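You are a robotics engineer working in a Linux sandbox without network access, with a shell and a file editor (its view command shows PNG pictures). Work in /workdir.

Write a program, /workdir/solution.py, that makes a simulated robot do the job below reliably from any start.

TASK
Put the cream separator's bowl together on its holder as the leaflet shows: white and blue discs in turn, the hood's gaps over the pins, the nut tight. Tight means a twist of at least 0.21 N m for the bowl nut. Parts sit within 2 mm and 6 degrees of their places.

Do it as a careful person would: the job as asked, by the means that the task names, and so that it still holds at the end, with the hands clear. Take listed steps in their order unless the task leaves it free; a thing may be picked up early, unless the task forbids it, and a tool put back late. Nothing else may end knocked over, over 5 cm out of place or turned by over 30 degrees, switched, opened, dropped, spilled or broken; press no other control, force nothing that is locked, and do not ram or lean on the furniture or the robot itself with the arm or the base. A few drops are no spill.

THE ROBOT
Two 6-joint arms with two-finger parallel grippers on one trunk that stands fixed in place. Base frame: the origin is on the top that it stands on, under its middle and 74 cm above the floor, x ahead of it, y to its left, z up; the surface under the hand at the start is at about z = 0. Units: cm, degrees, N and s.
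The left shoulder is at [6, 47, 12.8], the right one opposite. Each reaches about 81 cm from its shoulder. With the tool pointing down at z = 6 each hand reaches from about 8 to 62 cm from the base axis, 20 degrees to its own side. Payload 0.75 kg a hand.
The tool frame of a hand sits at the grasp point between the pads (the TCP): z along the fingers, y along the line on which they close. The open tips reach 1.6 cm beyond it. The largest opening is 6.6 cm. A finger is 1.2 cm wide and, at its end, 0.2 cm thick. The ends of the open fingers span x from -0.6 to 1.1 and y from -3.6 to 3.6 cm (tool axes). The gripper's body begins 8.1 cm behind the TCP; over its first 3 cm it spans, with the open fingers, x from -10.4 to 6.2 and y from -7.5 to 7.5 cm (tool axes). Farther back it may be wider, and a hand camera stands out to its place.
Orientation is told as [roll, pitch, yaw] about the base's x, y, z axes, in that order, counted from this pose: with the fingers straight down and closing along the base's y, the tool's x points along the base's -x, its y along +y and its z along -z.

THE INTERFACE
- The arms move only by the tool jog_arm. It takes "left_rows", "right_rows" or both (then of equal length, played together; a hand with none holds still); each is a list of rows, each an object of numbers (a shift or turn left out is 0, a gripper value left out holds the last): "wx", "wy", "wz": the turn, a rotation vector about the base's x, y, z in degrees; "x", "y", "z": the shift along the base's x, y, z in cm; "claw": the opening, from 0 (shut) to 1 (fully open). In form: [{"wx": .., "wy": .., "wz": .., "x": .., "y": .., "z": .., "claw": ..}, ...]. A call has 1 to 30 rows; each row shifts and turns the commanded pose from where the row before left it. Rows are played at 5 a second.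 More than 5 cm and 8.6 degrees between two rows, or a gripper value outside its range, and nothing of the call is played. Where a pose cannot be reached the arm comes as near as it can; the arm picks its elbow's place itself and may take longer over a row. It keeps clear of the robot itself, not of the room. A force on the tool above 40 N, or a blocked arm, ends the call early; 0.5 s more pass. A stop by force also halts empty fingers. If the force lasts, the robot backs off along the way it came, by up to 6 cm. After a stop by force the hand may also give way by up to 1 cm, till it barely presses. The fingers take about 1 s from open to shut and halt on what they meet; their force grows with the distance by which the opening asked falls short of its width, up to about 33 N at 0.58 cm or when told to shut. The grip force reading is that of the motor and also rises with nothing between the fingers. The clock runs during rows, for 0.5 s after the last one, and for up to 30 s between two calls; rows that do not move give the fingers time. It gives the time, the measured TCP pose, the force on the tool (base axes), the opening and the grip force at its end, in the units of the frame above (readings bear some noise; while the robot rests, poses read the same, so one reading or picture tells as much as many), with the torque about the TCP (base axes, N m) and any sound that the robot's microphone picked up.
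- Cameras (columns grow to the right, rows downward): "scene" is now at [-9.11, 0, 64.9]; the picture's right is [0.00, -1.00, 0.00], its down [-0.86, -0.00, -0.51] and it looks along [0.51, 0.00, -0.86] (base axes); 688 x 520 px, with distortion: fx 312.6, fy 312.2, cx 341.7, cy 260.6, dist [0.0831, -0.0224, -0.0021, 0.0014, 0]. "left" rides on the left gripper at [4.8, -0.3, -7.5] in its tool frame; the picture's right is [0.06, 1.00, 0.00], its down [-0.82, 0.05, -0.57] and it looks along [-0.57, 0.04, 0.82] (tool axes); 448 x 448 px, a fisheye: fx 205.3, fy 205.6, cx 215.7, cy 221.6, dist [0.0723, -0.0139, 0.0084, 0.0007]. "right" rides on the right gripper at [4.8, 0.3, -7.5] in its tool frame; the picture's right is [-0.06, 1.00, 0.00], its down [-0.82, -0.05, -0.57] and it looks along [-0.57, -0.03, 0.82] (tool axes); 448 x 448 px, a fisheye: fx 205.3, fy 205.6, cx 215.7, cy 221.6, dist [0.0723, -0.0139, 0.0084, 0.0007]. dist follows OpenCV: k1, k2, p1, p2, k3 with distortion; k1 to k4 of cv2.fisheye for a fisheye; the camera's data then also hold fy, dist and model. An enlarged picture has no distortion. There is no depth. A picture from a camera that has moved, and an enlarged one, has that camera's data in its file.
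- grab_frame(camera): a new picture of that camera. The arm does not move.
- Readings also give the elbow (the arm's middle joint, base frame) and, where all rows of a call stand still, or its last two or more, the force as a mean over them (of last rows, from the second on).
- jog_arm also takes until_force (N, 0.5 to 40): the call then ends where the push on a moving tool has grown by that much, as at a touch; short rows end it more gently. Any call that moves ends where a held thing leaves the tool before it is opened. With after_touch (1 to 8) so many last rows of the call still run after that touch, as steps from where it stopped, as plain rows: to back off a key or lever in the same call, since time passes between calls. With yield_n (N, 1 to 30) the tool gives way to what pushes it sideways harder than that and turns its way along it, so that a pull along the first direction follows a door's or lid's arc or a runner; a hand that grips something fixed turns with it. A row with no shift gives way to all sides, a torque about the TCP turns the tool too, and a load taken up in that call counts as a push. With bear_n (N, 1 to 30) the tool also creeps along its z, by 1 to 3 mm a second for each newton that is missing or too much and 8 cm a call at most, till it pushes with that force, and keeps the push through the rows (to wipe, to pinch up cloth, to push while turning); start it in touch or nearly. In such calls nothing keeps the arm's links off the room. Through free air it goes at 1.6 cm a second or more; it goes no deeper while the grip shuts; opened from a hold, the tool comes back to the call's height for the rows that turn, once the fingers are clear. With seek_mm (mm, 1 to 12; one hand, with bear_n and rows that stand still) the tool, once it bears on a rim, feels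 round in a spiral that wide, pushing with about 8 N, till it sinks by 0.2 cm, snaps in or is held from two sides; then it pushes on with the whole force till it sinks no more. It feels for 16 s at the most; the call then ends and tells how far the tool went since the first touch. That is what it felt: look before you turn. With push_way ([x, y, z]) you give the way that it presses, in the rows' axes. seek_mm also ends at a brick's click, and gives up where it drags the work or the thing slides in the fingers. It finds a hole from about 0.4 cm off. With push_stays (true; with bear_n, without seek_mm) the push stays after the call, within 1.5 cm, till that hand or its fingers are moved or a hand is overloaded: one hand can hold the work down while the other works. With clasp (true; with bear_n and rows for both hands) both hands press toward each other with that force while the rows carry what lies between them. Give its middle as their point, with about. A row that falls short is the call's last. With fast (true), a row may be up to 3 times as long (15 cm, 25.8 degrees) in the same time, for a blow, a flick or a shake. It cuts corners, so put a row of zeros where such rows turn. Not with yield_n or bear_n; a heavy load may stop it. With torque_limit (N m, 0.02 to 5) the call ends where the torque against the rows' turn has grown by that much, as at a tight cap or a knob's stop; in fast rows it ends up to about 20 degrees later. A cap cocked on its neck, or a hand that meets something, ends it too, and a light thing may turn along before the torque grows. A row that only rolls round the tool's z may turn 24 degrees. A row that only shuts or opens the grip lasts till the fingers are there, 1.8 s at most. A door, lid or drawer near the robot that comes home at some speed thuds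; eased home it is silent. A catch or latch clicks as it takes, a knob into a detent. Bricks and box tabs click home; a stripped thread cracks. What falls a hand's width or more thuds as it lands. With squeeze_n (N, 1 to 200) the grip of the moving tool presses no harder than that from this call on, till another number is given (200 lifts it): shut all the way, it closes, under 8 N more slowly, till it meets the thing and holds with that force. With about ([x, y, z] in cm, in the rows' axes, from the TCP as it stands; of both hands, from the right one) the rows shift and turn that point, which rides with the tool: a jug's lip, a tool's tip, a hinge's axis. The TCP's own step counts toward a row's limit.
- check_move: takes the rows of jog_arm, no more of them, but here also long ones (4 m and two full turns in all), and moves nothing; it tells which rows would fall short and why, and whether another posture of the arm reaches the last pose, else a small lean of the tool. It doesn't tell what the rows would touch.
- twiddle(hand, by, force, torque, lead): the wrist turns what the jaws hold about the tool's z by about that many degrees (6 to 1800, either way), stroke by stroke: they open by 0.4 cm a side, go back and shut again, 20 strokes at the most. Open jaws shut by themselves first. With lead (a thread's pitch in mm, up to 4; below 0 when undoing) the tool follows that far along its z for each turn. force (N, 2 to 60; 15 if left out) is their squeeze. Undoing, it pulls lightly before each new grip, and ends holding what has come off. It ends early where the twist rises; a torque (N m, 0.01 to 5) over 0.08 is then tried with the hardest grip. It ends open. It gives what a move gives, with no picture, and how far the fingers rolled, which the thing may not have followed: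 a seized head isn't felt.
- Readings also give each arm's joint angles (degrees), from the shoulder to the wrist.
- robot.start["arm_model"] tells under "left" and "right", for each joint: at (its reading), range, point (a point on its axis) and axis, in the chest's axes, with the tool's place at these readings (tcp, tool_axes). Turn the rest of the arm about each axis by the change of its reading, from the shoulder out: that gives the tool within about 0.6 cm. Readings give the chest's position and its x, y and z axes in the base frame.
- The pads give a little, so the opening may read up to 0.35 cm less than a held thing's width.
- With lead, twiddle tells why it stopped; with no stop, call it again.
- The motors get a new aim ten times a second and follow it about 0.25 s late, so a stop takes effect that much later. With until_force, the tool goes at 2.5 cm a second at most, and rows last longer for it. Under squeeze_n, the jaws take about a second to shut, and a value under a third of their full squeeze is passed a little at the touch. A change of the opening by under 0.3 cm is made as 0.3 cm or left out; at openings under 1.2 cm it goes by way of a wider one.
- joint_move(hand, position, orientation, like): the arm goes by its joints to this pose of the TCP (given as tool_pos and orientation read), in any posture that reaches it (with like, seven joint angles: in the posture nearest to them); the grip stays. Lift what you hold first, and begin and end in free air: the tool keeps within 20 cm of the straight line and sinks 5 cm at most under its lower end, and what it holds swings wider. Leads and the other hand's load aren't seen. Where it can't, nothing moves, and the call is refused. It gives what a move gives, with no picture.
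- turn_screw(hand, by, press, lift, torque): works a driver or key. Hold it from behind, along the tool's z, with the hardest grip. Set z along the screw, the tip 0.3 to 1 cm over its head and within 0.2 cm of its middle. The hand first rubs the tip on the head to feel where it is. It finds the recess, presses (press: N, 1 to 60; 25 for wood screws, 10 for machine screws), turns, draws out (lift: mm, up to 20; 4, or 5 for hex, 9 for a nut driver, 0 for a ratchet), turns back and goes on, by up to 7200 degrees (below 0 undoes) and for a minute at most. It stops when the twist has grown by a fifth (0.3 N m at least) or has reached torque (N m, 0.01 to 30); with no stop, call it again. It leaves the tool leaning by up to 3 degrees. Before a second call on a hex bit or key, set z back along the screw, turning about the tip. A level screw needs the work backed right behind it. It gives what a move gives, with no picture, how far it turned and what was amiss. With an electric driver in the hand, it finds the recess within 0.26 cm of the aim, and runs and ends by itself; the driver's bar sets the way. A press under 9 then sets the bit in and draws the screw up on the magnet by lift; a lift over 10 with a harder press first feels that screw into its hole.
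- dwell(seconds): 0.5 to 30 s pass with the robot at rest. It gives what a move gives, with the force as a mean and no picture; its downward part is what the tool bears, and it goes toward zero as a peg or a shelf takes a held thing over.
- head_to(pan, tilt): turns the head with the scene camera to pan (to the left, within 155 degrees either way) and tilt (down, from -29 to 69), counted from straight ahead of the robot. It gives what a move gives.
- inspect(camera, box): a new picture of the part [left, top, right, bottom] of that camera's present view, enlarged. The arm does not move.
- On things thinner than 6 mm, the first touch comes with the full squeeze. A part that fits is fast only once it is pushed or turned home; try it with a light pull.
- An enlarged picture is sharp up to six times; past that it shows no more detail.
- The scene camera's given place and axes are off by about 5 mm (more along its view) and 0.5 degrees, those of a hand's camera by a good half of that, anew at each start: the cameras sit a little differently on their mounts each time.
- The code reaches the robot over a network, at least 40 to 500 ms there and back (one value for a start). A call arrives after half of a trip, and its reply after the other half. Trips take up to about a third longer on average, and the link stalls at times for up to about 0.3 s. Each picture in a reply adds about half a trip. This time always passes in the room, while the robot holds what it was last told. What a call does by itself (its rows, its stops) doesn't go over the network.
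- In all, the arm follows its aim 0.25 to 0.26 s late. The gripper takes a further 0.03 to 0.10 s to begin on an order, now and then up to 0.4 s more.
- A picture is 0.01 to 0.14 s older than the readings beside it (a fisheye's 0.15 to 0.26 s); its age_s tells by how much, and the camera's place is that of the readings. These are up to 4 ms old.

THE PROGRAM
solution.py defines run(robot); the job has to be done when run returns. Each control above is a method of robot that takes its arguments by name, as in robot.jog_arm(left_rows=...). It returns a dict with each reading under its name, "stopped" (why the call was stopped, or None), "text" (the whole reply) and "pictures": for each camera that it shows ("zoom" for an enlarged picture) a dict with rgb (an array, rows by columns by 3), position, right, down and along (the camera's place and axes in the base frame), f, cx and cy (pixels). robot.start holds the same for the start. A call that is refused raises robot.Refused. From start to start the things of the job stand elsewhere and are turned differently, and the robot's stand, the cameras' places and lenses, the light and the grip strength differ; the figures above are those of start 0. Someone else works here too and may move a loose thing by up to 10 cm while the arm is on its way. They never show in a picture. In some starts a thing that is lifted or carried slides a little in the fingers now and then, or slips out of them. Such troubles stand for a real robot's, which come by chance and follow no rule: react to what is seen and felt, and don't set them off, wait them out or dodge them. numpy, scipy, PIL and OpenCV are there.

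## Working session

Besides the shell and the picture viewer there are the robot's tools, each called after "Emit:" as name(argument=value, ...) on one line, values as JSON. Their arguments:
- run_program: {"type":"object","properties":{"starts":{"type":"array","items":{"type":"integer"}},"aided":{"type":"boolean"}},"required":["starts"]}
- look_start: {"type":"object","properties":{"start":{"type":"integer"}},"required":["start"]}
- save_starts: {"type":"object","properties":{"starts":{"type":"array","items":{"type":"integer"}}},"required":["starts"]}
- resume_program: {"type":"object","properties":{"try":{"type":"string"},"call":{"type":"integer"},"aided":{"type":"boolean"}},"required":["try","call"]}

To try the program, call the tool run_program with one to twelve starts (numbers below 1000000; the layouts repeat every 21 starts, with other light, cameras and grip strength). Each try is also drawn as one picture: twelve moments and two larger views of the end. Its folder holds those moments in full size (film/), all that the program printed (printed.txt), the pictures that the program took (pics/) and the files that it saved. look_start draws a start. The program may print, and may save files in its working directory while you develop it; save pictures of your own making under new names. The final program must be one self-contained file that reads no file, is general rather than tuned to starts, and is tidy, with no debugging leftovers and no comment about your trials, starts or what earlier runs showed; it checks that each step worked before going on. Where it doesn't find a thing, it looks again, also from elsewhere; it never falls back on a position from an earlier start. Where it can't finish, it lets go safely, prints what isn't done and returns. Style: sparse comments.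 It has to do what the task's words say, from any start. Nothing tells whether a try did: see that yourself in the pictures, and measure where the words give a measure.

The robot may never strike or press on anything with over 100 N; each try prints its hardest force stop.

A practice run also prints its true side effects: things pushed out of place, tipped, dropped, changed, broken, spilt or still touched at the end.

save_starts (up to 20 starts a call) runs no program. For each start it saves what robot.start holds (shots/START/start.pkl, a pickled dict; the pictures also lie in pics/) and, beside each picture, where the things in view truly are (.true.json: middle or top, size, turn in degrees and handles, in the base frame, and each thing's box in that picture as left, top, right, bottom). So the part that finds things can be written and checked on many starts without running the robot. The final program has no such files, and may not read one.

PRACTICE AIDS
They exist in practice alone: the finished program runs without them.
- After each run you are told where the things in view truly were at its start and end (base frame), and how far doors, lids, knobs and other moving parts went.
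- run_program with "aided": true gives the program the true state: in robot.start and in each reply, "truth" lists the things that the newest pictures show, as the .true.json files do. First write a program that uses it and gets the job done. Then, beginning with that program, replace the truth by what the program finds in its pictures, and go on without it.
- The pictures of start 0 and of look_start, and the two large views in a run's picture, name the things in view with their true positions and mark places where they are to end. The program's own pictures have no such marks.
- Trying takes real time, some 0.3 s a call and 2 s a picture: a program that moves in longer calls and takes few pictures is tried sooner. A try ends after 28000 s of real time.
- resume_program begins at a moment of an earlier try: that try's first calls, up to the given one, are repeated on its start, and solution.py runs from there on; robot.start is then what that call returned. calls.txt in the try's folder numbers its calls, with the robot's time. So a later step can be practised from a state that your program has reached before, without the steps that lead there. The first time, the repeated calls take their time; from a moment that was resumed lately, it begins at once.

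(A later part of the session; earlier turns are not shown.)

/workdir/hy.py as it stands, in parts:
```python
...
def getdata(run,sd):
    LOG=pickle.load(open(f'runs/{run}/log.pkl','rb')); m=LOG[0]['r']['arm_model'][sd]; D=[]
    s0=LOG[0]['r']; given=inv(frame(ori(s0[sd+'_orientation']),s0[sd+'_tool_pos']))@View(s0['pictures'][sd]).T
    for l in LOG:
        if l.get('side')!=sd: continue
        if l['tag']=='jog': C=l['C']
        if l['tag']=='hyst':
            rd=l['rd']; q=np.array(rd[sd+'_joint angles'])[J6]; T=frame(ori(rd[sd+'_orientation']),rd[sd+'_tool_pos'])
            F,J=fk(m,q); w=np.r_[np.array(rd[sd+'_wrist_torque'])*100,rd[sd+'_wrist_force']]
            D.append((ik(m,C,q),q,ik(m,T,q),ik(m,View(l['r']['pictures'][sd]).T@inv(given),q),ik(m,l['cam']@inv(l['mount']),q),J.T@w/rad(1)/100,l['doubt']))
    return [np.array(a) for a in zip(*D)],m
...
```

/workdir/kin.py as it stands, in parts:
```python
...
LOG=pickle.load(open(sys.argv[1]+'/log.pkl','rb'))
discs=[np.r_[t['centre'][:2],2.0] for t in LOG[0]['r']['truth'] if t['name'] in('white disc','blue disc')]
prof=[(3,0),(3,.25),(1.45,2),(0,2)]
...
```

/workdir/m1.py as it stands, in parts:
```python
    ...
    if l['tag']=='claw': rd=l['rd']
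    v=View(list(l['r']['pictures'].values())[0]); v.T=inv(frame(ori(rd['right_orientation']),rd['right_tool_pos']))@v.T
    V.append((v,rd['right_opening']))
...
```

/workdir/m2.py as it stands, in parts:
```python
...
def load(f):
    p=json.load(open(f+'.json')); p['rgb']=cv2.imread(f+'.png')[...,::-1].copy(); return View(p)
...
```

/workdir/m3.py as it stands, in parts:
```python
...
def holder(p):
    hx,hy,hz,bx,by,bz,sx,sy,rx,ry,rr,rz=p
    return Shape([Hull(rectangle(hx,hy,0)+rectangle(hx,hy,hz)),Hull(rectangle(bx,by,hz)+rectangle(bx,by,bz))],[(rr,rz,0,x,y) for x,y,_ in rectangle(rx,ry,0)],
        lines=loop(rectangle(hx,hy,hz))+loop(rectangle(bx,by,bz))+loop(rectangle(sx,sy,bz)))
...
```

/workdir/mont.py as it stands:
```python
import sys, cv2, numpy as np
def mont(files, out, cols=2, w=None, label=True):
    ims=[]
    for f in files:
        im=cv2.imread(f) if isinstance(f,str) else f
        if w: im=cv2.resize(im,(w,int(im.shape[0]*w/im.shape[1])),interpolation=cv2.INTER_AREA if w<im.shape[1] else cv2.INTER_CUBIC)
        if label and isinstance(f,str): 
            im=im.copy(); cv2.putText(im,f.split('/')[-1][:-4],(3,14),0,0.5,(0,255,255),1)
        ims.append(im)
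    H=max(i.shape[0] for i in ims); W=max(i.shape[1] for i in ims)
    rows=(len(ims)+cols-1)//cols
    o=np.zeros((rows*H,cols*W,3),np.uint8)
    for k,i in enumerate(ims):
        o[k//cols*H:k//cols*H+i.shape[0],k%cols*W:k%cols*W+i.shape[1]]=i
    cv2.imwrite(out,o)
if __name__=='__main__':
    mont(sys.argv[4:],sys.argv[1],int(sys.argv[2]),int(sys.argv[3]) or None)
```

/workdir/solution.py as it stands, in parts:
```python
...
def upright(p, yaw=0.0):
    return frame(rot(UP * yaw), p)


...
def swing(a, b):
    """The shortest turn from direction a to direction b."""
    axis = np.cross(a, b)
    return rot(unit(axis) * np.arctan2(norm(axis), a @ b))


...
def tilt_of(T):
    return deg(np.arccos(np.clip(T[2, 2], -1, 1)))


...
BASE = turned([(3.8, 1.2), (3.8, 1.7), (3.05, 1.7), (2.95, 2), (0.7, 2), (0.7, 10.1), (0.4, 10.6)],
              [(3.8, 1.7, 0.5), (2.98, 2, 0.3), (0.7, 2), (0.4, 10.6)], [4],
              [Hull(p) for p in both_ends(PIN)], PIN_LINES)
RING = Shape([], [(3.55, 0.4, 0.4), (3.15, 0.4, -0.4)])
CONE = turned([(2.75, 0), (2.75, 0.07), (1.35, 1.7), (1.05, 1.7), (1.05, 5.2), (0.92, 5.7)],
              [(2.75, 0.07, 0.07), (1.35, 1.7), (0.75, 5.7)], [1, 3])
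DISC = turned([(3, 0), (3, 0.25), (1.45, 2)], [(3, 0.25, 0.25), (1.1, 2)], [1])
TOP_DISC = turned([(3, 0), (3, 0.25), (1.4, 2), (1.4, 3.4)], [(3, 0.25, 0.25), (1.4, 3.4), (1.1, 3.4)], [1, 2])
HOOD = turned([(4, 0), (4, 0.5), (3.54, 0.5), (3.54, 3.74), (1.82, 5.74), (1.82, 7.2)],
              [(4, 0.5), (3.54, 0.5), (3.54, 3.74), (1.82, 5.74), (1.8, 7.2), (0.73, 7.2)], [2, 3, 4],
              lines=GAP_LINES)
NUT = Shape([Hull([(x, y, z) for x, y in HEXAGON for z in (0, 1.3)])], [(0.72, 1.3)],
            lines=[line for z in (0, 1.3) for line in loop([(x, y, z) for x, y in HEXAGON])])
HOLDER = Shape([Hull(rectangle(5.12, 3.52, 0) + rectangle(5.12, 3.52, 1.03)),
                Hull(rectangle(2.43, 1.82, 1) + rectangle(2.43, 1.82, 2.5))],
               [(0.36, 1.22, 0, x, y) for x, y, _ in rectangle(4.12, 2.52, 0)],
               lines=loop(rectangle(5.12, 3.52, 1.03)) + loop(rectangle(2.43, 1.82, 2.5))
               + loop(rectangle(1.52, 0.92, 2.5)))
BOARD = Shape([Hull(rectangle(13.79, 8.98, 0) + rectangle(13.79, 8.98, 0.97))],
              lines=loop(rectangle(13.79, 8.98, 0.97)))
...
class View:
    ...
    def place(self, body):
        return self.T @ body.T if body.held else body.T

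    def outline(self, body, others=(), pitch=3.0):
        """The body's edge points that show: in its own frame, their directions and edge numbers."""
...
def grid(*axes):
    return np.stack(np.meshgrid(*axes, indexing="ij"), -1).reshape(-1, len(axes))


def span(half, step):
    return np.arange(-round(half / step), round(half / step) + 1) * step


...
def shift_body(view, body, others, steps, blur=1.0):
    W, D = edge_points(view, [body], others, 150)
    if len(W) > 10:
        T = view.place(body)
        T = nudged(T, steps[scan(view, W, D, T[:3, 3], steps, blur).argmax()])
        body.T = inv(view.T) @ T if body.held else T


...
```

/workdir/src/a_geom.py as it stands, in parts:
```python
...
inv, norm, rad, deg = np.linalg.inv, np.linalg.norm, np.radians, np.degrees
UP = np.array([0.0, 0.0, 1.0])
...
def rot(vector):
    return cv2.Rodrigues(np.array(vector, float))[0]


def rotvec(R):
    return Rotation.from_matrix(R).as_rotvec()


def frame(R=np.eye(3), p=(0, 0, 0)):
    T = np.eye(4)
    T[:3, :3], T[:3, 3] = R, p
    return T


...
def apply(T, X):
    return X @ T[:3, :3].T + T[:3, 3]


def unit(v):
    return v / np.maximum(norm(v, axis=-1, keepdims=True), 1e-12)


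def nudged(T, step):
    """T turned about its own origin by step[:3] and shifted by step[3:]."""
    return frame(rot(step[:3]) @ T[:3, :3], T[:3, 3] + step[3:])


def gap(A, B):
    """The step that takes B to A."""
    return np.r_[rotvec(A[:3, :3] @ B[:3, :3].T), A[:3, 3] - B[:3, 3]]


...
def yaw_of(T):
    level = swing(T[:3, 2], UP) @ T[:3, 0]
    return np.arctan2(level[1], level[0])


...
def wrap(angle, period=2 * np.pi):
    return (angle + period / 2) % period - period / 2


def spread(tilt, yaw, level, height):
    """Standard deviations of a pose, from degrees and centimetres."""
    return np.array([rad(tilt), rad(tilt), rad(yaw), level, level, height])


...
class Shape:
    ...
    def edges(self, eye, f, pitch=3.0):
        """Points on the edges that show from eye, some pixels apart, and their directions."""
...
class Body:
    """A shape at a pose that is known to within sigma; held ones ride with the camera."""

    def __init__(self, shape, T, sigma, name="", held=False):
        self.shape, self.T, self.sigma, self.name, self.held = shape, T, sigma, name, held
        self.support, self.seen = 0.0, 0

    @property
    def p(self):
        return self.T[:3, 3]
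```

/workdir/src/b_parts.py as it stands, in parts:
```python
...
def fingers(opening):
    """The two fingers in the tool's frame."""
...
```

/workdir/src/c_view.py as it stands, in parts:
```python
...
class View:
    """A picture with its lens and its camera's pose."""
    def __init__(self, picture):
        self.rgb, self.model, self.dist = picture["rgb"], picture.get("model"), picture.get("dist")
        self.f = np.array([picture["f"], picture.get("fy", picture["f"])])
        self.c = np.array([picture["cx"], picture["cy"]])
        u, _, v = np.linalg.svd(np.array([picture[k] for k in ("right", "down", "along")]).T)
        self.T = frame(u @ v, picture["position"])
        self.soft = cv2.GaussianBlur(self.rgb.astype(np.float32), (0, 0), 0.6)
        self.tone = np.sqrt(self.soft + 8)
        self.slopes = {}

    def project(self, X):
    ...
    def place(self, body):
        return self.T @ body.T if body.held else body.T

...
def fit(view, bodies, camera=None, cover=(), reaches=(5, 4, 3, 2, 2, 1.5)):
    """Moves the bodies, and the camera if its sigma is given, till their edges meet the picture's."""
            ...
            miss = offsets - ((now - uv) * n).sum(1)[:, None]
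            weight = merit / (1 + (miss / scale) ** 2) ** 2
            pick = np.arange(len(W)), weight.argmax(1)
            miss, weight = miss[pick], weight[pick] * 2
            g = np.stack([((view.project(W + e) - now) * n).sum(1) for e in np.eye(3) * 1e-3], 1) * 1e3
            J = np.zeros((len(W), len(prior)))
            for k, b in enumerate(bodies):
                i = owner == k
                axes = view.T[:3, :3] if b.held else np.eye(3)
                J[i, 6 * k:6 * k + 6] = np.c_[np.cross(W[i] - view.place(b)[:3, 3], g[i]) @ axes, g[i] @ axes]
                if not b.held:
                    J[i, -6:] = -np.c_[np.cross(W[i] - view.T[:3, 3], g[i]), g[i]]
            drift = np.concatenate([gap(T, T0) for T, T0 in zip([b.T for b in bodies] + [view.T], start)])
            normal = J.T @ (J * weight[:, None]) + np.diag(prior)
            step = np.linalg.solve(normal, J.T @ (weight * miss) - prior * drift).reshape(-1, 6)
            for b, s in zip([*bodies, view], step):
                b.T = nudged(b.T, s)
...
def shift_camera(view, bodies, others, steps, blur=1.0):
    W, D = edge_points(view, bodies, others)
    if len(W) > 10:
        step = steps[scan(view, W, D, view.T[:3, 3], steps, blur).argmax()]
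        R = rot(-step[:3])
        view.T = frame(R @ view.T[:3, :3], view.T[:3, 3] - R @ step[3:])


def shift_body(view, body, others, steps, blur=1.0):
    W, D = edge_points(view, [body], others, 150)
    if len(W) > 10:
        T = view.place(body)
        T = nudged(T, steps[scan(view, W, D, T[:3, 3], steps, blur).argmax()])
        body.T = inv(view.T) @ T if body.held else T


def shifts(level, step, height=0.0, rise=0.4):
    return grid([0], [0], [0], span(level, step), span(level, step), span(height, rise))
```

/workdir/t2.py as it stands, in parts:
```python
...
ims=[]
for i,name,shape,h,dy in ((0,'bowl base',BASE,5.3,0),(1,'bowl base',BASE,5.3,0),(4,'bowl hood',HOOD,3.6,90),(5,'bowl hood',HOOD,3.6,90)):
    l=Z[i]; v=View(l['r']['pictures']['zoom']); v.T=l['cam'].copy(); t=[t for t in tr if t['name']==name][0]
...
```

View /workdir/pics/a.png

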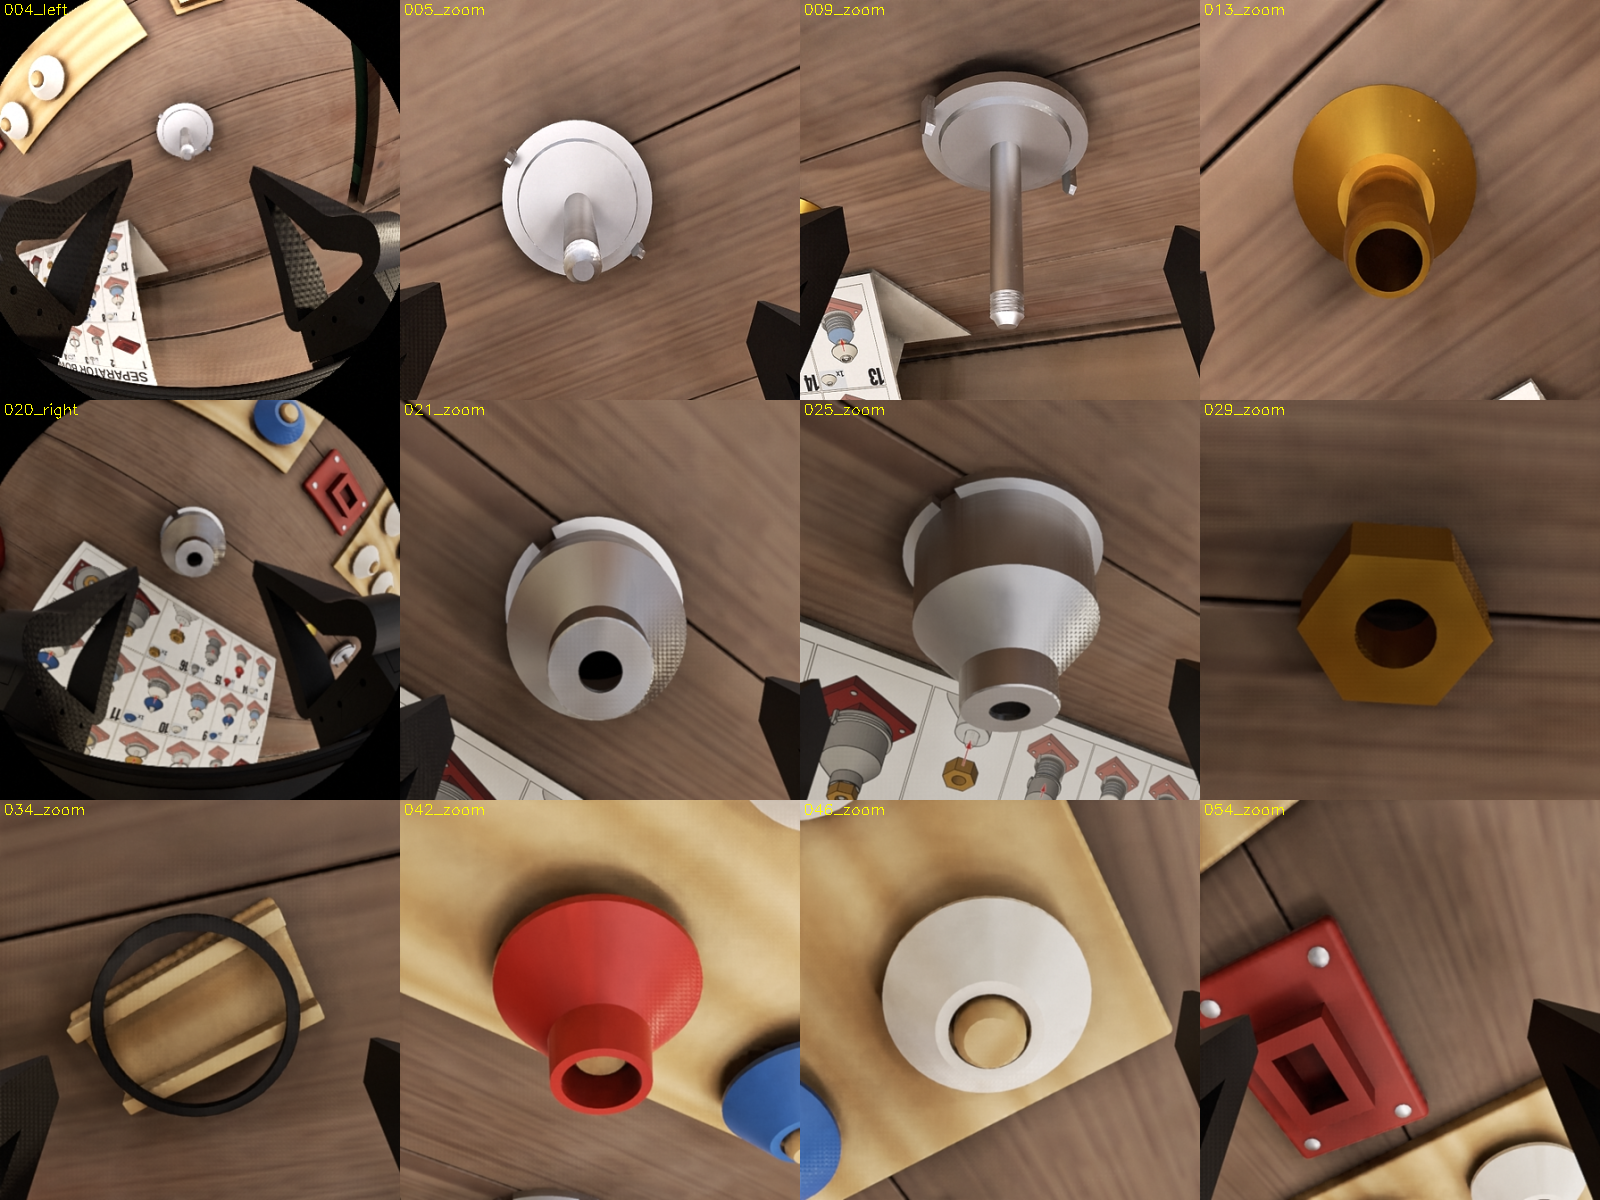

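```bash
cd /workdir; python3 - <<'E'
import re
s=open('src/c_view.py').read()
s=s.replace("""        self.soft = cv2""","""        self.hand = np.eye(4)
        self.soft = cv2""")
s=s.replace("return self.T @ body.T if body.held else body.T","return self.T @ self.hand @ body.T if body.held else body.T")
s=s.replace("axes = view.T[:3, :3] if b.held else np.eye(3)","axes = (view.T @ view.hand)[:3, :3] if b.held else np.eye(3)")
s=s.replace("body.T = inv(view.T) @ T if body.held else T","body.T = inv(view.T @ view.hand) @ T if body.held else T")
open('src/c_view.py','w').write(s)
s=open('src/a_geom.py').read()
s=s.replace("held ones ride with the camera.","a held one's pose is in the tool's frame.")
open('src/a_geom.py','w').write(s)
E
cat > src/d_arm.py <<'E'


# -------------------------------------------------------------------- arms

JOINTS = [0, 1, 3, 4, 5, 6]
ROW_KEYS = ("wx", "wy", "wz", "x", "y", "z")
DOWN = np.diag([-1.0, 1.0, -1.0])
FULL_OPENING = 6.6
TIP = 1.6


class Trouble(Exception):
    """A step did not work."""


def heading(yaw, lean=0.0):
    """The tool pointing down and leaning toward yaw by so many degrees, its camera behind."""
    return rot(UP * yaw) @ rot([0, -rad(lean), 0]) @ DOWN


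def raised(T, height):
    return frame(T[:3, :3], T[:3, 3] + UP * height)


def eased(length, step):
    """Shares of a way, row by row, that start and end gently."""
    t = np.linspace(0, 1, int(np.ceil(1.5 * length / step + 1.5)) + 1)[1:]
    return t * t * (3 - 2 * t)


class Arm:
    """An arm that is moved by true poses; it learns its friction and its readings' error."""

    def __init__(self, robot, side):
        self.robot, self.side = robot, side
        start, model = robot.start, robot.start["arm_model"][side]
        chest = frame(np.array(start["chest axes"]).T, start["chest position"])
        self.axes = unit(np.array(model["axis"])[JOINTS] @ chest[:3, :3].T)
        self.points = apply(chest, np.array(model["point"])[JOINTS])
        self.shoulder = self.points[1]
        self.zero, self.range = np.array(model["at"])[JOINTS], np.array(model["range"])[JOINTS]
        self.first = self.pose_in(start)
        self.read(start)
        self.command = self.first
        self.sag, self.friction = np.zeros(6), np.array([0.3, 0.7, 0.55, 0.12, 0.2, 0.3])
        self.offset = np.zeros(6)
        self.held = None
        self.mount = self.find_mount(View(start["pictures"][side]))

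    def pose_in(self, reply):
        turn = Rotation.from_euler("xyz", reply[self.side + "_orientation"], degrees=True)
        return frame(turn.as_matrix() @ DOWN, reply[self.side + "_tool_pos"])

    def read(self, reply):
        angles = np.array(reply[self.side + "_joint angles"])[JOINTS]
        self.q = self.inverse(self.pose_in(reply), angles)
        self.opening = reply[self.side + "_opening"]
        self.reply = reply

    def find_mount(self, view):
        """The camera's pose in the tool's frame, from the fingertips' edges."""
        view.T = inv(self.first) @ view.T
        tips = Body(fingers(self.opening)[1], np.eye(4), np.zeros(6))
        shift_camera(view, [tips], [], shifts(0.6, 0.06, 0.6, 0.15), 0.7)
        fit(view, [tips], spread(0.2, 0.2, 0.25, 0.25), reaches=(3, 2, 2, 1.5))
        return view.T

    def forward(self, q):
        T, axes, points = np.eye(4), [], []
        for axis, point, angle in zip(self.axes, self.points, rad(q - self.zero)):
            axes.append(T[:3, :3] @ axis)
            points.append(apply(T, point))
            R = rot(axis * angle)
            T = T @ frame(R, point - R @ point)
        T = T @ self.first
        return T, rad(np.c_[axes, np.cross(axes, T[:3, 3] - np.array(points))].T)

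    def inverse(self, T, q):
        for _ in range(25):
            F, J = self.forward(q)
            step = np.linalg.solve(J.T @ J + 1e-9 * np.eye(6), J.T @ gap(T, F))
            q = q + step / max(1, abs(step).max() / 25)
            if abs(step).max() < 0.01:
                break
        return q

    @property
    def T(self):
        return self.forward(self.q + self.offset)[0]

    def seen_at(self, T):
        self.offset = self.inverse(T, self.q) - self.q

    def bearing(self, p):
        return np.arctan2(p[1] - self.shoulder[1], p[0] - self.shoulder[0])

    def stretch(self, T):
        """The distance from shoulder to wrist at this pose of the tool."""
        return norm(apply(T @ inv(self.first), self.points[4]) - self.shoulder)

    # Ways are lists of true poses, one for each row.

    def line(self, A, B, step=2.0):
        d = gap(B, A)
        return [nudged(A, d * s) for s in eased(max(norm(d[3:]), deg(norm(d[:3])) * step / 6), step)]

    def arc(self, A, B, step=3.5):
        """The way round the shoulder."""
        ends = []
        for T in (A, B):
            bearing, level = self.bearing(T[:3, 3]), T[:3, :3] @ DOWN
            twist = wrap(yaw_of(level) - bearing)
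            lean = rotvec(rot(-UP * (bearing + twist)) @ level)
            ends.append(np.r_[bearing, twist, lean, norm((T[:3, 3] - self.shoulder)[:2]), T[2, 3]])
        a, d = ends[0], ends[1] - ends[0]
        length = norm([d[0] * max(ends[0][5], ends[1][5]), d[5], d[6]])
        turn = deg(max(norm([d[0] + d[1], *d[2:5]]), abs(d[1])))
        way = []
        for s in eased(max(length, turn * step / 7.5), step):
            bearing, twist, *lean, radius, z = a + d * s
            p = self.shoulder[:2] + radius * np.array([np.cos(bearing), np.sin(bearing)])
            way.append(frame(rot(UP * (bearing + twist)) @ rot(lean) @ DOWN, (*p, z)))
        return way

    def rows_for(self, way):
        """Rows that lead the joints by their friction, the joints' last aim and their last directions."""
        q, command, rows = self.q, self.command, []
        lead = np.clip((self.inverse(command, q) - q - self.sag) / self.friction, -1, 1)
        for T in way:
            aim = self.inverse(T, q + self.offset) - self.offset
            lead = np.clip(lead + 15 * (aim - q) / self.friction, -1, 1)
            q = aim
            step = gap(self.forward(q + self.sag + lead * self.friction)[0], command)
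            command = nudged(command, step)
            parts = int(max(norm(step[3:]) / 4.9, deg(norm(step[:3])) / 8.5)) + 1
            rows += [dict(zip(ROW_KEYS, map(float, np.r_[deg(step[:3]), step[3:]] / parts)))] * parts
        return rows, q, lead

    def jog(self, rows, **options):
        for k in range(0, len(rows), 30):
            part = rows[k:k + 30]
            self.read(self.robot.jog_arm(**{self.side + "_rows": part}, **options))
            for row in part:
                step = np.array([row.get(key, 0.0) for key in ROW_KEYS])
                self.command = nudged(self.command, np.r_[rad(step[:3]), step[3:]])
            if self.reply["stopped"]:
                self.lose_command()
                return False
        return True

    def lose_command(self):
        self.command = self.forward(self.q + self.sag)[0]

    def follow(self, way, free=True, opening=None):
        rows, aim, lead = self.rows_for(way)
        if opening is not None:
            rows[0] = dict(rows[0], claw=opening / FULL_OPENING)
        if not self.jog(rows + [{"z": 0.0}]):
            raise Trouble(f"the {self.side} arm was stopped: {self.reply['stopped']}")
        if free:
            miss = np.clip(aim - self.q, -2, 2) * abs(lead)
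            self.sag += np.where(abs(miss) > 0.4, 0.8, 0.5) * miss
            self.friction = np.maximum(self.friction + 0.15 * np.clip(miss, -0.3, 0.3) * lead, 0.05)

    def move(self, T, step=2.0, free=True):
        self.follow(self.line(self.T, T, step), free)

    def settle(self, T, within=0.06, tries=4):
        for _ in range(tries):
            if self.distance(T) < within:
                break
            self.move(T)

    def distance(self, T):
        d = gap(T, self.T)
        return norm(np.r_[d[:3] * 6, d[3:]])

    def claw(self, opening, force=None):
        options = {"squeeze_n": force} if force else {}
        self.jog([{"claw": opening / FULL_OPENING}, {"z": 0.0}], **options)

    # The hand's camera.

    def view(self, picture):
        view = View(picture)
        view.T, view.hand = self.T @ self.mount, inv(self.mount)
        return view

    def picture(self):
        return self.view(self.robot.grab_frame(camera=self.side)["pictures"][self.side])

    def enlarged(self, view, points, margin=12):
        uv = view.project(points)
        middle, half = (uv.min(0) + uv.max(0)) / 2, max(np.ptp(uv, axis=0).max() / 2 + margin, 38)
        size = view.rgb.shape[0]
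        half = min(half, size / 2)
        corner = np.clip(middle - half, 0, size - 2 * half)
        box = [int(v) for v in (*corner, *(corner + 2 * half))]
        return self.view(self.robot.inspect(camera=self.side, box=box)["pictures"]["zoom"])

    def cover(self):
        return Body(fingers(self.opening)[0], np.eye(4), np.zeros(6), held=True)
E
cat > devlog.py <<'E'


# ---- development only
import pickle,time
LOG=[]
np.set_printoptions(precision=2,suppress=True,linewidth=170)
def log(tag,**k): LOG.append(dict(tag=tag,**k))
def dump(): pickle.dump(LOG,open('log.pkl','wb'))
class Spy:
    def __init__(s,robot): s.robot=robot; s.start=robot.start; s.Refused=robot.Refused; s.truth=robot.start.get('truth'); s.n=0; s.t=0; log('start',r=robot.start)
    def __getattr__(s,name):
        f=getattr(s.robot,name)
        def g(**k):
            r=f(**k); s.n+=1; s.t=r.get('t',s.t)
            if r.get('pictures'): s.truth=r.get('truth'); s.pic=len(LOG)
            log('call',name=name,k=k,r=r,n=s.n); return r
        return g
_follow=Arm.follow
def follow(s,way,free=True,**k):
    rows,aim,lead=s.rows_for(way); q0=s.q.copy(); sag=s.sag.copy(); fr=s.friction.copy(); c0=s.inverse(s.command,s.q)
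    try: _follow(s,way,free,**k)
    finally: log('move',side=s.side,q0=q0,c0=c0,aim=aim,lead=lead,q=s.q.copy(),c=s.inverse(s.command,s.q),sag=sag,fr=fr,free=free,n=len(rows),miss=gap(way[-1],s.T),held=s.held and s.held.name,T=s.T)
Arm.follow=follow
E
```

```text
(no output)
```

```bash
cd /workdir; cat > x4.py <<'E'

def tru(robot,name,near=None):
    c=[t for t in robot.truth if t['name']==name]
    if near is not None: c.sort(key=lambda t:norm(np.array(t['centre'])-near))
    return c[0] if c else None
def brief(t): return t and (t['centre'],t['yaw'],t['tilt'])
def landmarks(tr,holder):
    M=[Body(HOLDER,upright([*holder,0],rad(-90)),spread(0,0,0,0),'holder')]
    ds=[t for t in tr if 'disc' in t['name']]
    for sg in (1,-1):
        d=np.array([t['centre'][:2] for t in ds if (t['centre'][1]-holder[1])*sg>0]); yaw=rad([t['yaw'] for t in ds if (t['centre'][1]-holder[1])*sg>0][0])
        c=d.mean(0)-(rot(UP*yaw)@[sg*9.2/5,-4.6/5,0])[:2]
        M.append(Body(BOARD,upright([*c,0],yaw),spread(0,.5,.06,0),'board'))
    for t in ds: M.append(Body(TOP_DISC if 'red' in t['name'] else DISC,upright([*t['centre'][:2],2]),spread(0,0,.06,0),t['name']))
    return M
def copy(b): return Body(b.shape,b.T.copy(),b.sigma,b.name,b.held)
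class Job:
    def __init__(s,robot):
        s.robot=robot; s.arms={k:Arm(robot,k) for k in ('left','right')}
        s.marks=landmarks(robot.truth,(26.5,-5)); s.holder=s.marks[0]; s.stack=[]; s.parts={}
        for name,shape,h,dy in (('bowl base',BASE,5.3,0),('sealing ring',RING,.2,0),('distributor cone',CONE,2.85,0),('bowl hood',HOOD,3.6,90),('bowl nut',NUT,.65,0)):
            t=tru(robot,name); s.parts[name]=Body(shape,upright(np.array(t['centre'])-[0,0,h],rad(t['yaw']+dy)),spread(2,3,.6,.5),name)
    def look(s,arm,part=None,wide=False,tag='',zoom=False):
        v=arm.picture(); pic=s.robot.pic; cov=[arm.cover()]; free=[b for b in (part,arm.held) if b]
        M=[copy(b) for b in s.marks+s.stack if b is not part]; every=M+cov+free; T0=v.T.copy()
        if wide: shift_camera(v,M,every,grid(*[span(rad(6),rad(.6))]*2,span(rad(4),rad(2)),[0],[0],[0]),1.5); fit(v,M,spread(3,3,2,2),cov+free,(8,6,5,4))
        shift_camera(v,M,every,shifts(1.0,.1,.4))
        d=fit(v,M,spread(1.5,1.5,1,1),cov+free); seen=sum(b.seen for b in M); sup=sum(b.seen*b.support for b in M)/max(seen,1)
        ok=seen>120 and sup>.6
        if ok: arm.seen_at(v.T@v.hand)
        else: v.T=T0
        for b in free:
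            shift_body(v,b,every,shifts(*((.4,.05) if b.held else (1.2,.08)),.4,.2)); fit(v,[b],None,every)
        log('look',pic=pic,side=arm.side,cam=v.T.copy(),T0=T0,hand=v.hand,what=tag,opening=arm.opening,bodies=[(b.name,b.T.copy(),b.held,b.support,b.seen) for b in M+free],offset=arm.offset.copy(),q=arm.q.copy())
        g=gap(v.T,T0)
        txt=f'{s.robot.n} {s.robot.t:.0f}s {tag}: seen {seen} sup {sup:.2f} jump {deg(norm(g[:3])):.1f}d {norm(g[3:]):.2f}'
        if zoom:
            for b in free:
                z=arm.enlarged(v,apply(v.place(b),v.outline(b)[0])); fit(z,[b],None,every,(6,4,3,3,2,2))
                log('look',pic=s.robot.pic,side=arm.side,cam=z.T.copy(),T0=T0,hand=z.hand,what=tag+' zoom',opening=arm.opening,bodies=[(b.name,b.T.copy(),b.held,b.support,b.seen)],offset=arm.offset.copy(),q=arm.q.copy())
        for b in free:
            T=v.place(b); h={'bowl base':5.3,'sealing ring':.2,'distributor cone':2.85,'bowl hood':3.6,'bowl nut':.65,'red top disc':1.7}.get(b.name,1.); c=apply(T,UP*h); t=tru(s.robot,b.name,c)
            txt+=f' | {b.name} s{b.support:.2f} {c} y{deg(yaw_of(T)):.0f} t{tilt_of(T):.1f}'+(f" err {c-t['centre']} y{t['yaw']} t{t['tilt']}" if t else '')
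        print(txt)
        return v
    def travel(s,arm,T,height=None,opening=None):
        A=arm.T; h=height or max(A[2,3],T[2,3]); way=[]
        A1=raised(A,max(0,h-A[2,3])); B1=raised(T,max(0,h-T[2,3]))
        if h>A[2,3]+.3: way+=arm.line(A,A1,2.5)
        else: A1=A
        way+=arm.arc(A1,B1)
        if h>T[2,3]+.01: way+=arm.line(B1,T,2.5)
        arm.follow(way,opening=opening)
    def park(s,arm):
        sg=1 if arm.side=='left' else -1; b=rad(20*sg); p=arm.shoulder[:2]+24*np.array([np.cos(b),np.sin(b)])
        s.travel(arm,frame(heading(b),(*p,24)))
    def grip(s,part,yaw,lean,height,depth):
        R=swing(UP,part.T[:3,2])@heading(yaw,lean)
        return frame(R,apply(part.T,UP*height)-R@[.24,0,TIP-depth])
    def pick(s,arm,part,yaw,lean,height,depth,above,before,after,force,zoom=False):
        G=lambda: s.grip(part,yaw,lean,height,depth)
        s.travel(arm,raised(G(),above),max(15,G()[2,3]+above),opening=before); s.look(arm,part,tag='above',zoom=zoom)
        arm.settle(raised(G(),above-.5),.12)
        arm.move(G()); s.look(arm,part,tag='at'); arm.settle(G(),.1)
        arm.claw(after,force); print('grip',arm.opening,arm.reply[arm.side+'_finger_force'],arm.reply['stopped'])
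        arm.held=Body(part.shape,inv(arm.T)@part.T,np.r_[rad([3,5,3]),.25,.2,.25],part.name,True)
        if part in s.marks: s.marks.remove(part)
        arm.move(raised(arm.T,4)); s.look(arm,tag='lifted',zoom=zoom); print('grip',arm.opening,arm.reply[arm.side+'_finger_force'],arm.held.p)
    def goal(s,arm,p,yaw=None,part_yaw=None):
        H=arm.T@arm.held.T; R=swing(H[:3,2],UP)@H[:3,:3]; T=frame(R,p)
        if part_yaw is not None: turn=wrap(part_yaw-yaw_of(T),np.pi)
        else: turn=0
        if yaw is not None:
            now=yaw_of(frame((T@inv(arm.held.T))[:3,:3]@DOWN))+turn
            turn+=wrap(yaw-now) if part_yaw is None else np.pi*np.round(wrap(yaw-now)/np.pi)
        return frame(rot(UP*turn)@R,p)@inv(arm.held.T)
    def align(s,arm,z,part_yaw=None,zoom=False,within=.07):
        p=np.r_[s.holder.p[:2],z]
        for k in range(4):
            s.look(arm,tag='align',zoom=zoom and k==0); T=s.goal(arm,p,None,part_yaw)
            d=arm.distance(T); print('   off',gap(T,arm.T)[3:],deg(gap(T,arm.T)[:3]))
            if d<within*1.5: break
            arm.settle(T,within)
    def bring(s,arm,z,part_yaw=None,clear=13.5,zoom=False):
        T=s.goal(arm,np.r_[s.holder.p[:2],z],arm.bearing(s.holder.p),part_yaw)
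        s.travel(arm,T,T[2,3]+max(0,clear-z)); s.align(arm,z,part_yaw,zoom)
    def lower(s,arm,z,part_yaw=None,free=True,step=1.2):
        T=s.goal(arm,np.r_[s.holder.p[:2],z],None,part_yaw); arm.move(T,step,free); print('   lower',z,'miss',gap(T,arm.T)[3:],arm.reply[arm.side+'_wrist_force'])
    def release(s,arm,opening,z):
        b=arm.held; arm.claw(opening); arm.held=None
        b=Body(b.shape,upright(np.r_[s.holder.p[:2],z],yaw_of(arm.T@b.T)),spread(2,3,.15,.3),b.name)
        A=arm.T; arm.move(raised(A,max(3,14.5-A[2,3])),2); s.look(arm,b,tag='placed'); b.sigma=spread(.3,.3,.03,.03); s.stack.append(b)
        print('TRUE',brief(tru(s.robot,b.name,b.p+UP)))
        return b
    def base(s):
        L,R=s.arms['left'],s.arms['right']; b=s.parts['bowl base']; hy=yaw_of(s.holder.T)
        yaw=L.bearing(b.p)+wrap(L.bearing(s.holder.p)-hy+yaw_of(b.T)-L.bearing(b.p),np.pi)
        s.pick(L,b,yaw,15,5,.1,7,3.5,0,25,True)
        s.travel(L,s.goal(L,np.array([28,2,15.]),L.bearing([28,2])))
        Tr=frame(heading(rad(60),50),[24.5,-5,13]); s.travel(R,frame(heading(rad(60),50),[22,-12,14]),18); R.move(Tr)
        v=s.look(R,tag='under'); R.enlarged(v,np.array([[28,2,15.]])+grid([-3,3],[-3,3],[0,3]))
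        s.robot.grab_frame(camera='scene'); s.robot.inspect(camera='scene',box=[230,120,480,308])
        R.move(frame(heading(rad(60),50),[22,-12,14])); s.park(R)
        s.bring(L,3.2,hy,8,True)
        s.lower(L,1.0,hy,False,.5); s.look(L,tag='in'); s.lower(L,.7,hy,False,.5); s.look(L,tag='in2')
        b=s.release(L,3.5,1.25); s.floor=b.p[2]; s.park(L)
    def ring(s):
        R=s.arms['right']; b=s.parts['sealing ring']; yaw=R.bearing(b.p); yaw+=wrap(yaw_of(b.T)+np.pi/2-yaw,np.pi)
        s.pick(R,b,yaw,0,.2,.45,3,4.4,6.0,8)
        s.bring(R,13); s.lower(R,s.floor+3.6); s.align(R,s.floor+3.2); s.lower(R,s.floor+2.3,free=False,step=.5); s.look(R,tag='down')
        s.release(R,4.4,s.floor+1.7); s.park(R)
    def cone(s):
        L=s.arms['left']; b=s.parts['distributor cone']
        s.pick(L,b,L.bearing(b.p),20,3.6,.1,3.5,4.5,0,15)
        s.bring(L,12.4); s.lower(L,8,free=False); s.look(L,tag='mid'); s.lower(L,s.floor+2.1,free=False); s.look(L,tag='down')
        s.release(L,4.5,s.floor+2.0)
    def discs(s):
        last=s.arms['left']; z=s.floor+2.3
        for k,name in enumerate(['white disc','blue disc']*4+['white disc','red top disc']):
            c=[b for b in s.marks if b.name==name]; side=lambda b:'left' if b.p[1]>s.holder.p[1] else 'right'
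            b=min(c,key=lambda b:(side(b)!=last.side,norm(b.p-s.holder.p))); A=s.arms[side(b)]
            if A is not last: s.park(last)
            last=A; b.sigma=spread(1,0,.2,.1)
            if 'red' in name: s.pick(A,b,A.bearing(b.p),20,2.5,.1,3.5,5,0,15)
            else: s.pick(A,b,A.bearing(b.p),20,.12,.5,3.8,6.6,0,12)
            s.bring(A,12.4); s.lower(A,z+.5,free=False,step=1.5)
            if k<2: s.look(A,tag='down')
            z=s.release(A,5 if 'red' in name else 6.6,z).p[2]+.3
        if last.side=='left': s.park(last)
    def hood(s):
        R=s.arms['right']; b=s.parts['bowl hood']; hy=yaw_of(s.holder.T)
        yaw=R.bearing(b.p)+wrap(R.bearing(s.holder.p)-hy+yaw_of(b.T)-R.bearing(b.p),np.pi); print('hood twist',deg(yaw-R.bearing(b.p)))
        s.pick(R,b,yaw,20,6.15,.1,3,5.5,0,25,True)
        s.bring(R,12.4,hy,zoom=True); s.lower(R,s.floor+4.2,hy,False); s.look(R,tag='mid',zoom=True); s.lower(R,s.floor+1.5,hy,False,.6); s.look(R,tag='down',zoom=True)
        s.top=s.release(R,5.5,s.floor+1.8).p[2]+7.2
    def nut(s):
        R=s.arms['right']; b=s.parts['bowl nut']; yaw=R.bearing(b.p); yaw+=wrap(yaw_of(b.T)+np.pi/2-yaw,np.pi/3)
        s.pick(R,b,yaw,0,.45,.1,3,5,0,20,True)
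        s.bring(R,s.floor+11,zoom=True); s.lower(R,s.floor+9.7,free=False,step=.4); s.look(R,tag='on',zoom=True)
        for k in range(4):
            r=s.robot.twiddle(hand='right',by=720,force=15,torque=.3,lead=1.5); R.read(r); print(r['text'][-420:] if k==0 else '',r['stopped'],r['right_tool_pos'],[l for l in r['text'].split('\n') if ':' not in l[:22]])
            s.robot.grab_frame(camera='right'); print(brief(tru(s.robot,'bowl nut')))
            if r['stopped']: break
        R.lose_command(); R.held=None; R.claw(5); R.move(raised(R.T,5)); s.look(R,tag='end'); s.park(R)
def run(robot):
    robot=Spy(robot)
    try:
        s=Job(robot); L,R=s.arms['left'],s.arms['right']
        try: print('can read',len(open('/workdir/mont.py').read()))
        except Exception as e: print(e)
        s.park(R)
        for A in (L,R):
            s.travel(A,frame(heading(A.bearing(s.holder.p),20),s.holder.p+UP*14),20); s.look(A,wide=True,tag='first'); print(A.offset); s.park(A)
        for step in (s.base,s.ring,s.cone,s.discs,s.hood,s.nut): print('==',step.__name__); step()
    finally: dump()
E
cat src/[a-d]_*.py devlog.py x4.py > solution.py; export OMP_NUM_THREADS=1; python3 - <<'E'
import pickle,time
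exec(open('solution.py').read())
class Rb:
    start=pickle.load(open('runs/007_start4/log.pkl','rb'))[0]['r']; Refused=Exception
s=Job(Spy(Rb()))
for A in s.arms.values():
    print(A.q,A.mount[:3,3]); T=frame(heading(A.bearing(s.holder.p),20),s.holder.p+UP*14); t=time.time(); way=A.arc(A.T,T); rows,q,lead=A.rows_for(way); print(len(way),len(rows),q,lead,gap(way[-1],T),A.stretch(T),time.time()-t)
E
```

```text
[51.54 14.38 73.6   0.03 93.37 51.16] [ 4.62 -0.25 -7.27]
16 16 [68.49 27.93 69.26 -0.03 62.87 -0.06] [ 1.  1. -1.  1. -1. -1.] [ 0. -0.  0.  0.  0.  0.] 52.99109411330502 0.012035369873046875
[51.81 15.58 67.93 -0.02 97.72 51.41] [ 4.82  0.13 -7.55]
15 15 [63.98 10.11 96.35  0.03 53.59 -0.13] [ 1.   -0.89  1.    1.   -1.   -1.  ] [ 0.  0.  0.  0. -0.  0.] 44.6281441966365 0.01117396354675293
```

Emit:
run_program(starts=[0,4], aided=true)

```text
start 0: the program crashed; ended at 199 s after 91 calls; force stops 1, the hardest at 46 N; side effects: bowl ring is still touched; picture: runs/008_start0/film.png
truly, at the start (base frame, cm): bowl base middle [3.8, 29.4, 5.3], turned 47.0 degrees; sealing ring middle [27.7, -47.7, 1.5], turned -79.0 degrees; distributor cone middle [42.8, 36.9, 2.9], turned -19.0 degrees; white disc middle [26.8, 7.3, 3.0], turned -101.0 degrees; blue disc middle [21.0, -36.2, 3.0], turned -94.0 degrees; white disc middle [35.8, 5.5, 3.0], turned -101.0 degrees; blue disc middle [28.5, 16.3, 3.0], turned -101.0 degrees; white disc middle [21.6, -27.0, 3.0], turned -94.0 degrees; blue disc middle [31.4, -18.4, 3.0], turned -94.0 degrees; white disc middle [22.3, -17.8, 3.0], turned -94.0 degrees; blue disc middle [30.2, 25.3, 3.0], turned -101.0 degrees; white disc middle [37.5, 14.6, 3.0], turned -101.0 degrees; red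 top disc middle [30.8, -27.6, 3.7], turned -94.0 degrees; bowl hood middle [51.7, -38.2, 3.6], turned 53.0 degrees; bowl nut middle [39.0, -49.3, 0.7], turned 87.0 degrees; drying board middle [33.0, 15.4, 2.3], turned -101.0 degrees
truly, at the end (base frame, cm): bowl base middle [22.9, -4.7, 6.8], turned 87.0 degrees; sealing ring middle [27.5, -4.0, 5.4], turned -27.0 degrees; distributor cone middle [42.8, 36.9, 2.9], turned -19.0 degrees; white disc middle [26.8, 7.3, 3.0], turned -101.0 degrees; blue disc middle [21.0, -36.2, 3.0], turned -94.0 degrees; white disc middle [35.8, 5.5, 3.0], turned -101.0 degrees; blue disc middle [28.5, 16.3, 3.0], turned -101.0 degrees; white disc middle [21.6, -27.0, 3.0], turned -94.0 degrees; blue disc middle [31.4, -18.4, 3.0], turned -94.0 degrees; white disc middle [22.3, -17.8, 3.0], turned -94.0 degrees; blue disc middle [30.2, 25.3, 3.0], turned -101.0 degrees; white disc middle [37.5, 14.6, 3.0], turned -101.0 degrees; red top disc middle [30.8, -27.6, 3.7], turned -94.0 degrees; bowl hood middle [51.7, -38.2, 3.6], turned 53.0 degrees; bowl nut middle [39.0, -49.3, 0.7], turned 87.0 degrees; drying board middle [33.0, 15.4, 2.3], turned -101.0 degrees
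 0.86 jump 3.3d 0.75 | sealing ring s0.84 [ 27.75 -47.91   1.72] y-79 t1.4 err [ 0.05 -0.21  0.22] y-79.0 t0
75 165s at: seen 58 sup 0.90 jump 0.0d 0.00 | sealing ring s0.83 [ 27.85 -47.75   1.89] y-79 t1.2 err [ 0.15 -0.05  0.39] y-79.0 t0
grip 5.13 0.2 None
79 175s lifted: seen 103 sup 0.87 jump 0.0d 0.00 | sealing ring s0.76 [ 28.1  -47.76   6.05] y-79 t1.7 err [ 0.   -0.06  0.35] y-79.0 t1
grip 5.13 0.1 [0.25 0.01 1.28]
82 185s align: seen 781 sup 0.33 jump 0.0d 0.00 | sealing ring s0.81 [26.51 -4.71 11.72] y-27 t1.0 err [-0.39 -0.51  1.62] y-26.0 t2
   off [-0.01 -0.31  1.49] [ 0.93 -0.31  0.  ]
87 191s align: seen 762 sup 0.40 jump 0.0d 0.00 | sealing ring s0.81 [26.57 -5.01 13.17] y-27 t0.2 err [-0.43 -0.51  1.57] y-26.0 t1
   off [-0.07  0.01  0.03] [ 0.21 -0.04 -0.  ]
   lower 5.215959328035762 miss [-0.3  -0.68 -2.03] [2.5, 3.0, 18.4]
89 195s align: seen 757 sup 0.29 jump 0.0d 0.00 | sealing ring s0.40 [26.79 -4.14  7.79] y-27 t3.3 err [-0.41 -0.04  2.29] y-26.0 t27
   off [-0.26 -0.82 -2.78] [-2.84  1.67  0.  ]
Traceback (most recent call last):
  File "solution.py", line 818, in run
    for step in (s.base,s.ring,s.cone,s.discs,s.hood,s.nut): print('==',step.__name__); step()
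                                                                                        ~~~~^^
  File "solution.py", line 774, in ring
    s.bring(R,13); s.lower(R,s.floor+3.6); s.align(R,s.floor+3.2); s.lower(R,s.floor+2.3,free=False,step=.5); s.look(R,tag='down')
                                           ~~~~~~~^^^^^^^^^^^^^^^
  File "solution.py", line 747, in align
    arm.settle(T,within)
    ~~~~~~~~~~^^^^^^^^^^
  File "solution.py", line 611, in settle
    self.move(T)
    ~~~~~~~~~^^^
  File "solution.py", line 605, in move
    self.follow(self.line(self.T, T, step), free)
    ~~~~~~~~~~~^^^^^^^^^^^^^^^^^^^^^^^^^^^^^^^^^^
  File "solution.py", line 662, in follow
    try: _follow(s,way,free,**k)
         ~~~~~~~^^^^^^^^^^^^^^^^
  File "solution.py", line 598, in follow
    raise Trouble(f"the {self.side} arm was stopped: {self.reply['stopped']}")
<run_path>.Trouble: the right arm was stopped: stopped in row 4 (right hand): the force on the tool passed its limit at 46 N (the readings are from after the stop); the commanded pose is now the measured one

start 4: the program crashed; ended at 643 s after 416 calls; force stops 0; side effects: none; picture: runs/008_start4/film.png
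truly, at the start (base frame, cm): bowl base middle [43.4, 29.9, 5.3], turned -148.0 degrees; sealing ring middle [28.4, -49.9, 1.5], turned -72.0 degrees; distributor cone middle [45.8, 13.2, 2.9], turned -52.0 degrees; white disc middle [19.8, 6.0, 3.0], turned -82.0 degrees; blue disc middle [19.6, -37.0, 3.0], turned -84.0 degrees; white disc middle [28.9, 7.3, 3.0], turned -82.0 degrees; blue disc middle [18.5, 15.1, 3.0], turned -82.0 degrees; white disc middle [18.7, -27.9, 3.0], turned -84.0 degrees; blue disc middle [27.0, -17.8, 3.0], turned -84.0 degrees; white disc middle [17.8, -18.7, 3.0], turned -84.0 degrees; blue disc middle [17.2, 24.2, 3.0], turned -82.0 degrees; white disc middle [27.6, 16.4, 3.0], turned -82.0 degrees; red top disc middle [27.8, -27.0, 3.7], turned -84.0 degrees; bowl hood middle [44.4, -16.7, 3.6], turned -111.0 degrees; bowl nut middle [41.9, -42.7, 0.7], turned -1.0 degrees; drying board middle [23.1, 15.7, 2.3], turned -82.0 degrees
truly, at the end (base frame, cm): bowl base middle [26.5, -1.2, 7.0], turned 90.0 degrees; sealing ring middle [26.5, -3.5, 4.6], turned -18.0 degrees; distributor cone middle [26.5, -1.4, 6.7], turned -84.0 degrees; white disc middle [26.5, -2.1, 5.8], turned -87.0 degrees; blue disc middle [28.7, -13.1, 1.7], turned 80.0 degrees; white disc middle [26.5, -2.6, 5.4], turned -88.0 degrees; blue disc middle [26.5, -2.4, 5.6], turned -87.0 degrees; white disc middle [12.2, -7.5, 1.0], turned -84.0 degrees; blue disc middle [26.5, -1.4, 6.6], turned -72.0 degrees; white disc middle [26.5, -1.1, 6.8], turned -86.0 degrees; blue disc middle [26.5, -1.9, 6.1], turned -86.0 degrees; white disc middle [26.5, -1.6, 6.3], turned -99.0 degrees; red top disc middle [27.8, -27.0, 3.7], turned -84.0 degrees; bowl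 hood middle [44.4, -16.7, 3.6], turned -111.0 degrees; bowl nut middle [41.9, -42.7, 0.7], turned -1.0 degrees; drying board middle [23.1, 15.7, 2.3], turned -82.0 degrees
 align: seen 401 sup 0.54 jump 0.0d 0.00 | blue disc s0.50 [26.49 -5.   13.31] y27 t8.9 err [ 1.09 -0.1  -0.59] y-59.0 t15
   off [0.07 0.02 0.07] [-3.38  8.26  0.  ]
   lower 6.615819651564825 miss [ 0.    0.17 -0.38] [1.1, 2.7, 4.6]
395 608s placed: seen 428 sup 0.49 jump 0.0d 0.00 | blue disc s0.42 [26.7  -3.69  7.62] y27 t0.3 err [ 0.2  -1.79  1.52] y-86.0 t44
TRUE ([26.5, -1.9, 6.1], -86.0, 44)
397 613s above: seen 457 sup 0.45 jump 0.0d 0.00 | white disc s0.98 [ 19.03 -27.89   3.01] y0 t0.4 err [0.33 0.01 0.01] y-84.0 t0
403 621s at: seen 439 sup 0.39 jump 0.0d 0.00 | white disc s0.67 [ 19.16 -27.93   3.23] y0 t4.1 err [ 0.56 -0.13  0.13] y-87.0 t7
grip 5.86 9.7 None
410 630s lifted: seen 407 sup 0.40 jump 0.0d 0.00 | white disc s0.83 [ 19.82 -27.3    7.18] y-1 t0.8 err [ 0.52  0.   -0.02] y-89.0 t1
grip 5.86 10.0 [ 0.06 -0.02  1.26]
412 636s align: seen 502 sup 0.40 jump 0.0d 0.00 | white disc s0.73 [27.06 -4.09  9.44] y8 t2.3 err [ 1.16 -0.19 -0.16] y-80.0 t2
   off [-0.55 -0.91  3.97] [-1.18  1.92  0.  ]
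Traceback (most recent call last):
  File "solution.py", line 818, in run
    for step in (s.base,s.ring,s.cone,s.discs,s.hood,s.nut): print('==',step.__name__); step()
                                                                                        ~~~~^^
  File "solution.py", line 790, in discs
    s.bring(A,12.4); s.lower(A,z+.5,free=False,step=1.5)
    ~~~~~~~^^^^^^^^
  File "solution.py", line 750, in bring
    s.travel(arm,T,T[2,3]+max(0,clear-z)); s.align(arm,z,part_yaw,zoom)
                                           ~~~~~~~^^^^^^^^^^^^^^^^^^^^^
  File "solution.py", line 747, in align
    arm.settle(T,within)
    ~~~~~~~~~~^^^^^^^^^^
  File "solution.py", line 611, in settle
    self.move(T)
    ~~~~~~~~~^^^
  File "solution.py", line 605, in move
    self.follow(self.line(self.T, T, step), free)
    ~~~~~~~~~~~^^^^^^^^^^^^^^^^^^^^^^^^^^^^^^^^^^
  File "solution.py", line 662, in follow
    try: _follow(s,way,free,**k)
         ~~~~~~~^^^^^^^^^^^^^^^^
  File "solution.py", line 598, in follow
    raise Trouble(f"the {self.side} arm was stopped: {self.reply['stopped']}")
<run_path>.Trouble: the right arm was stopped: stopped in row 3 (right hand): the held thing left the tool; the commanded pose is now the measured one
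```

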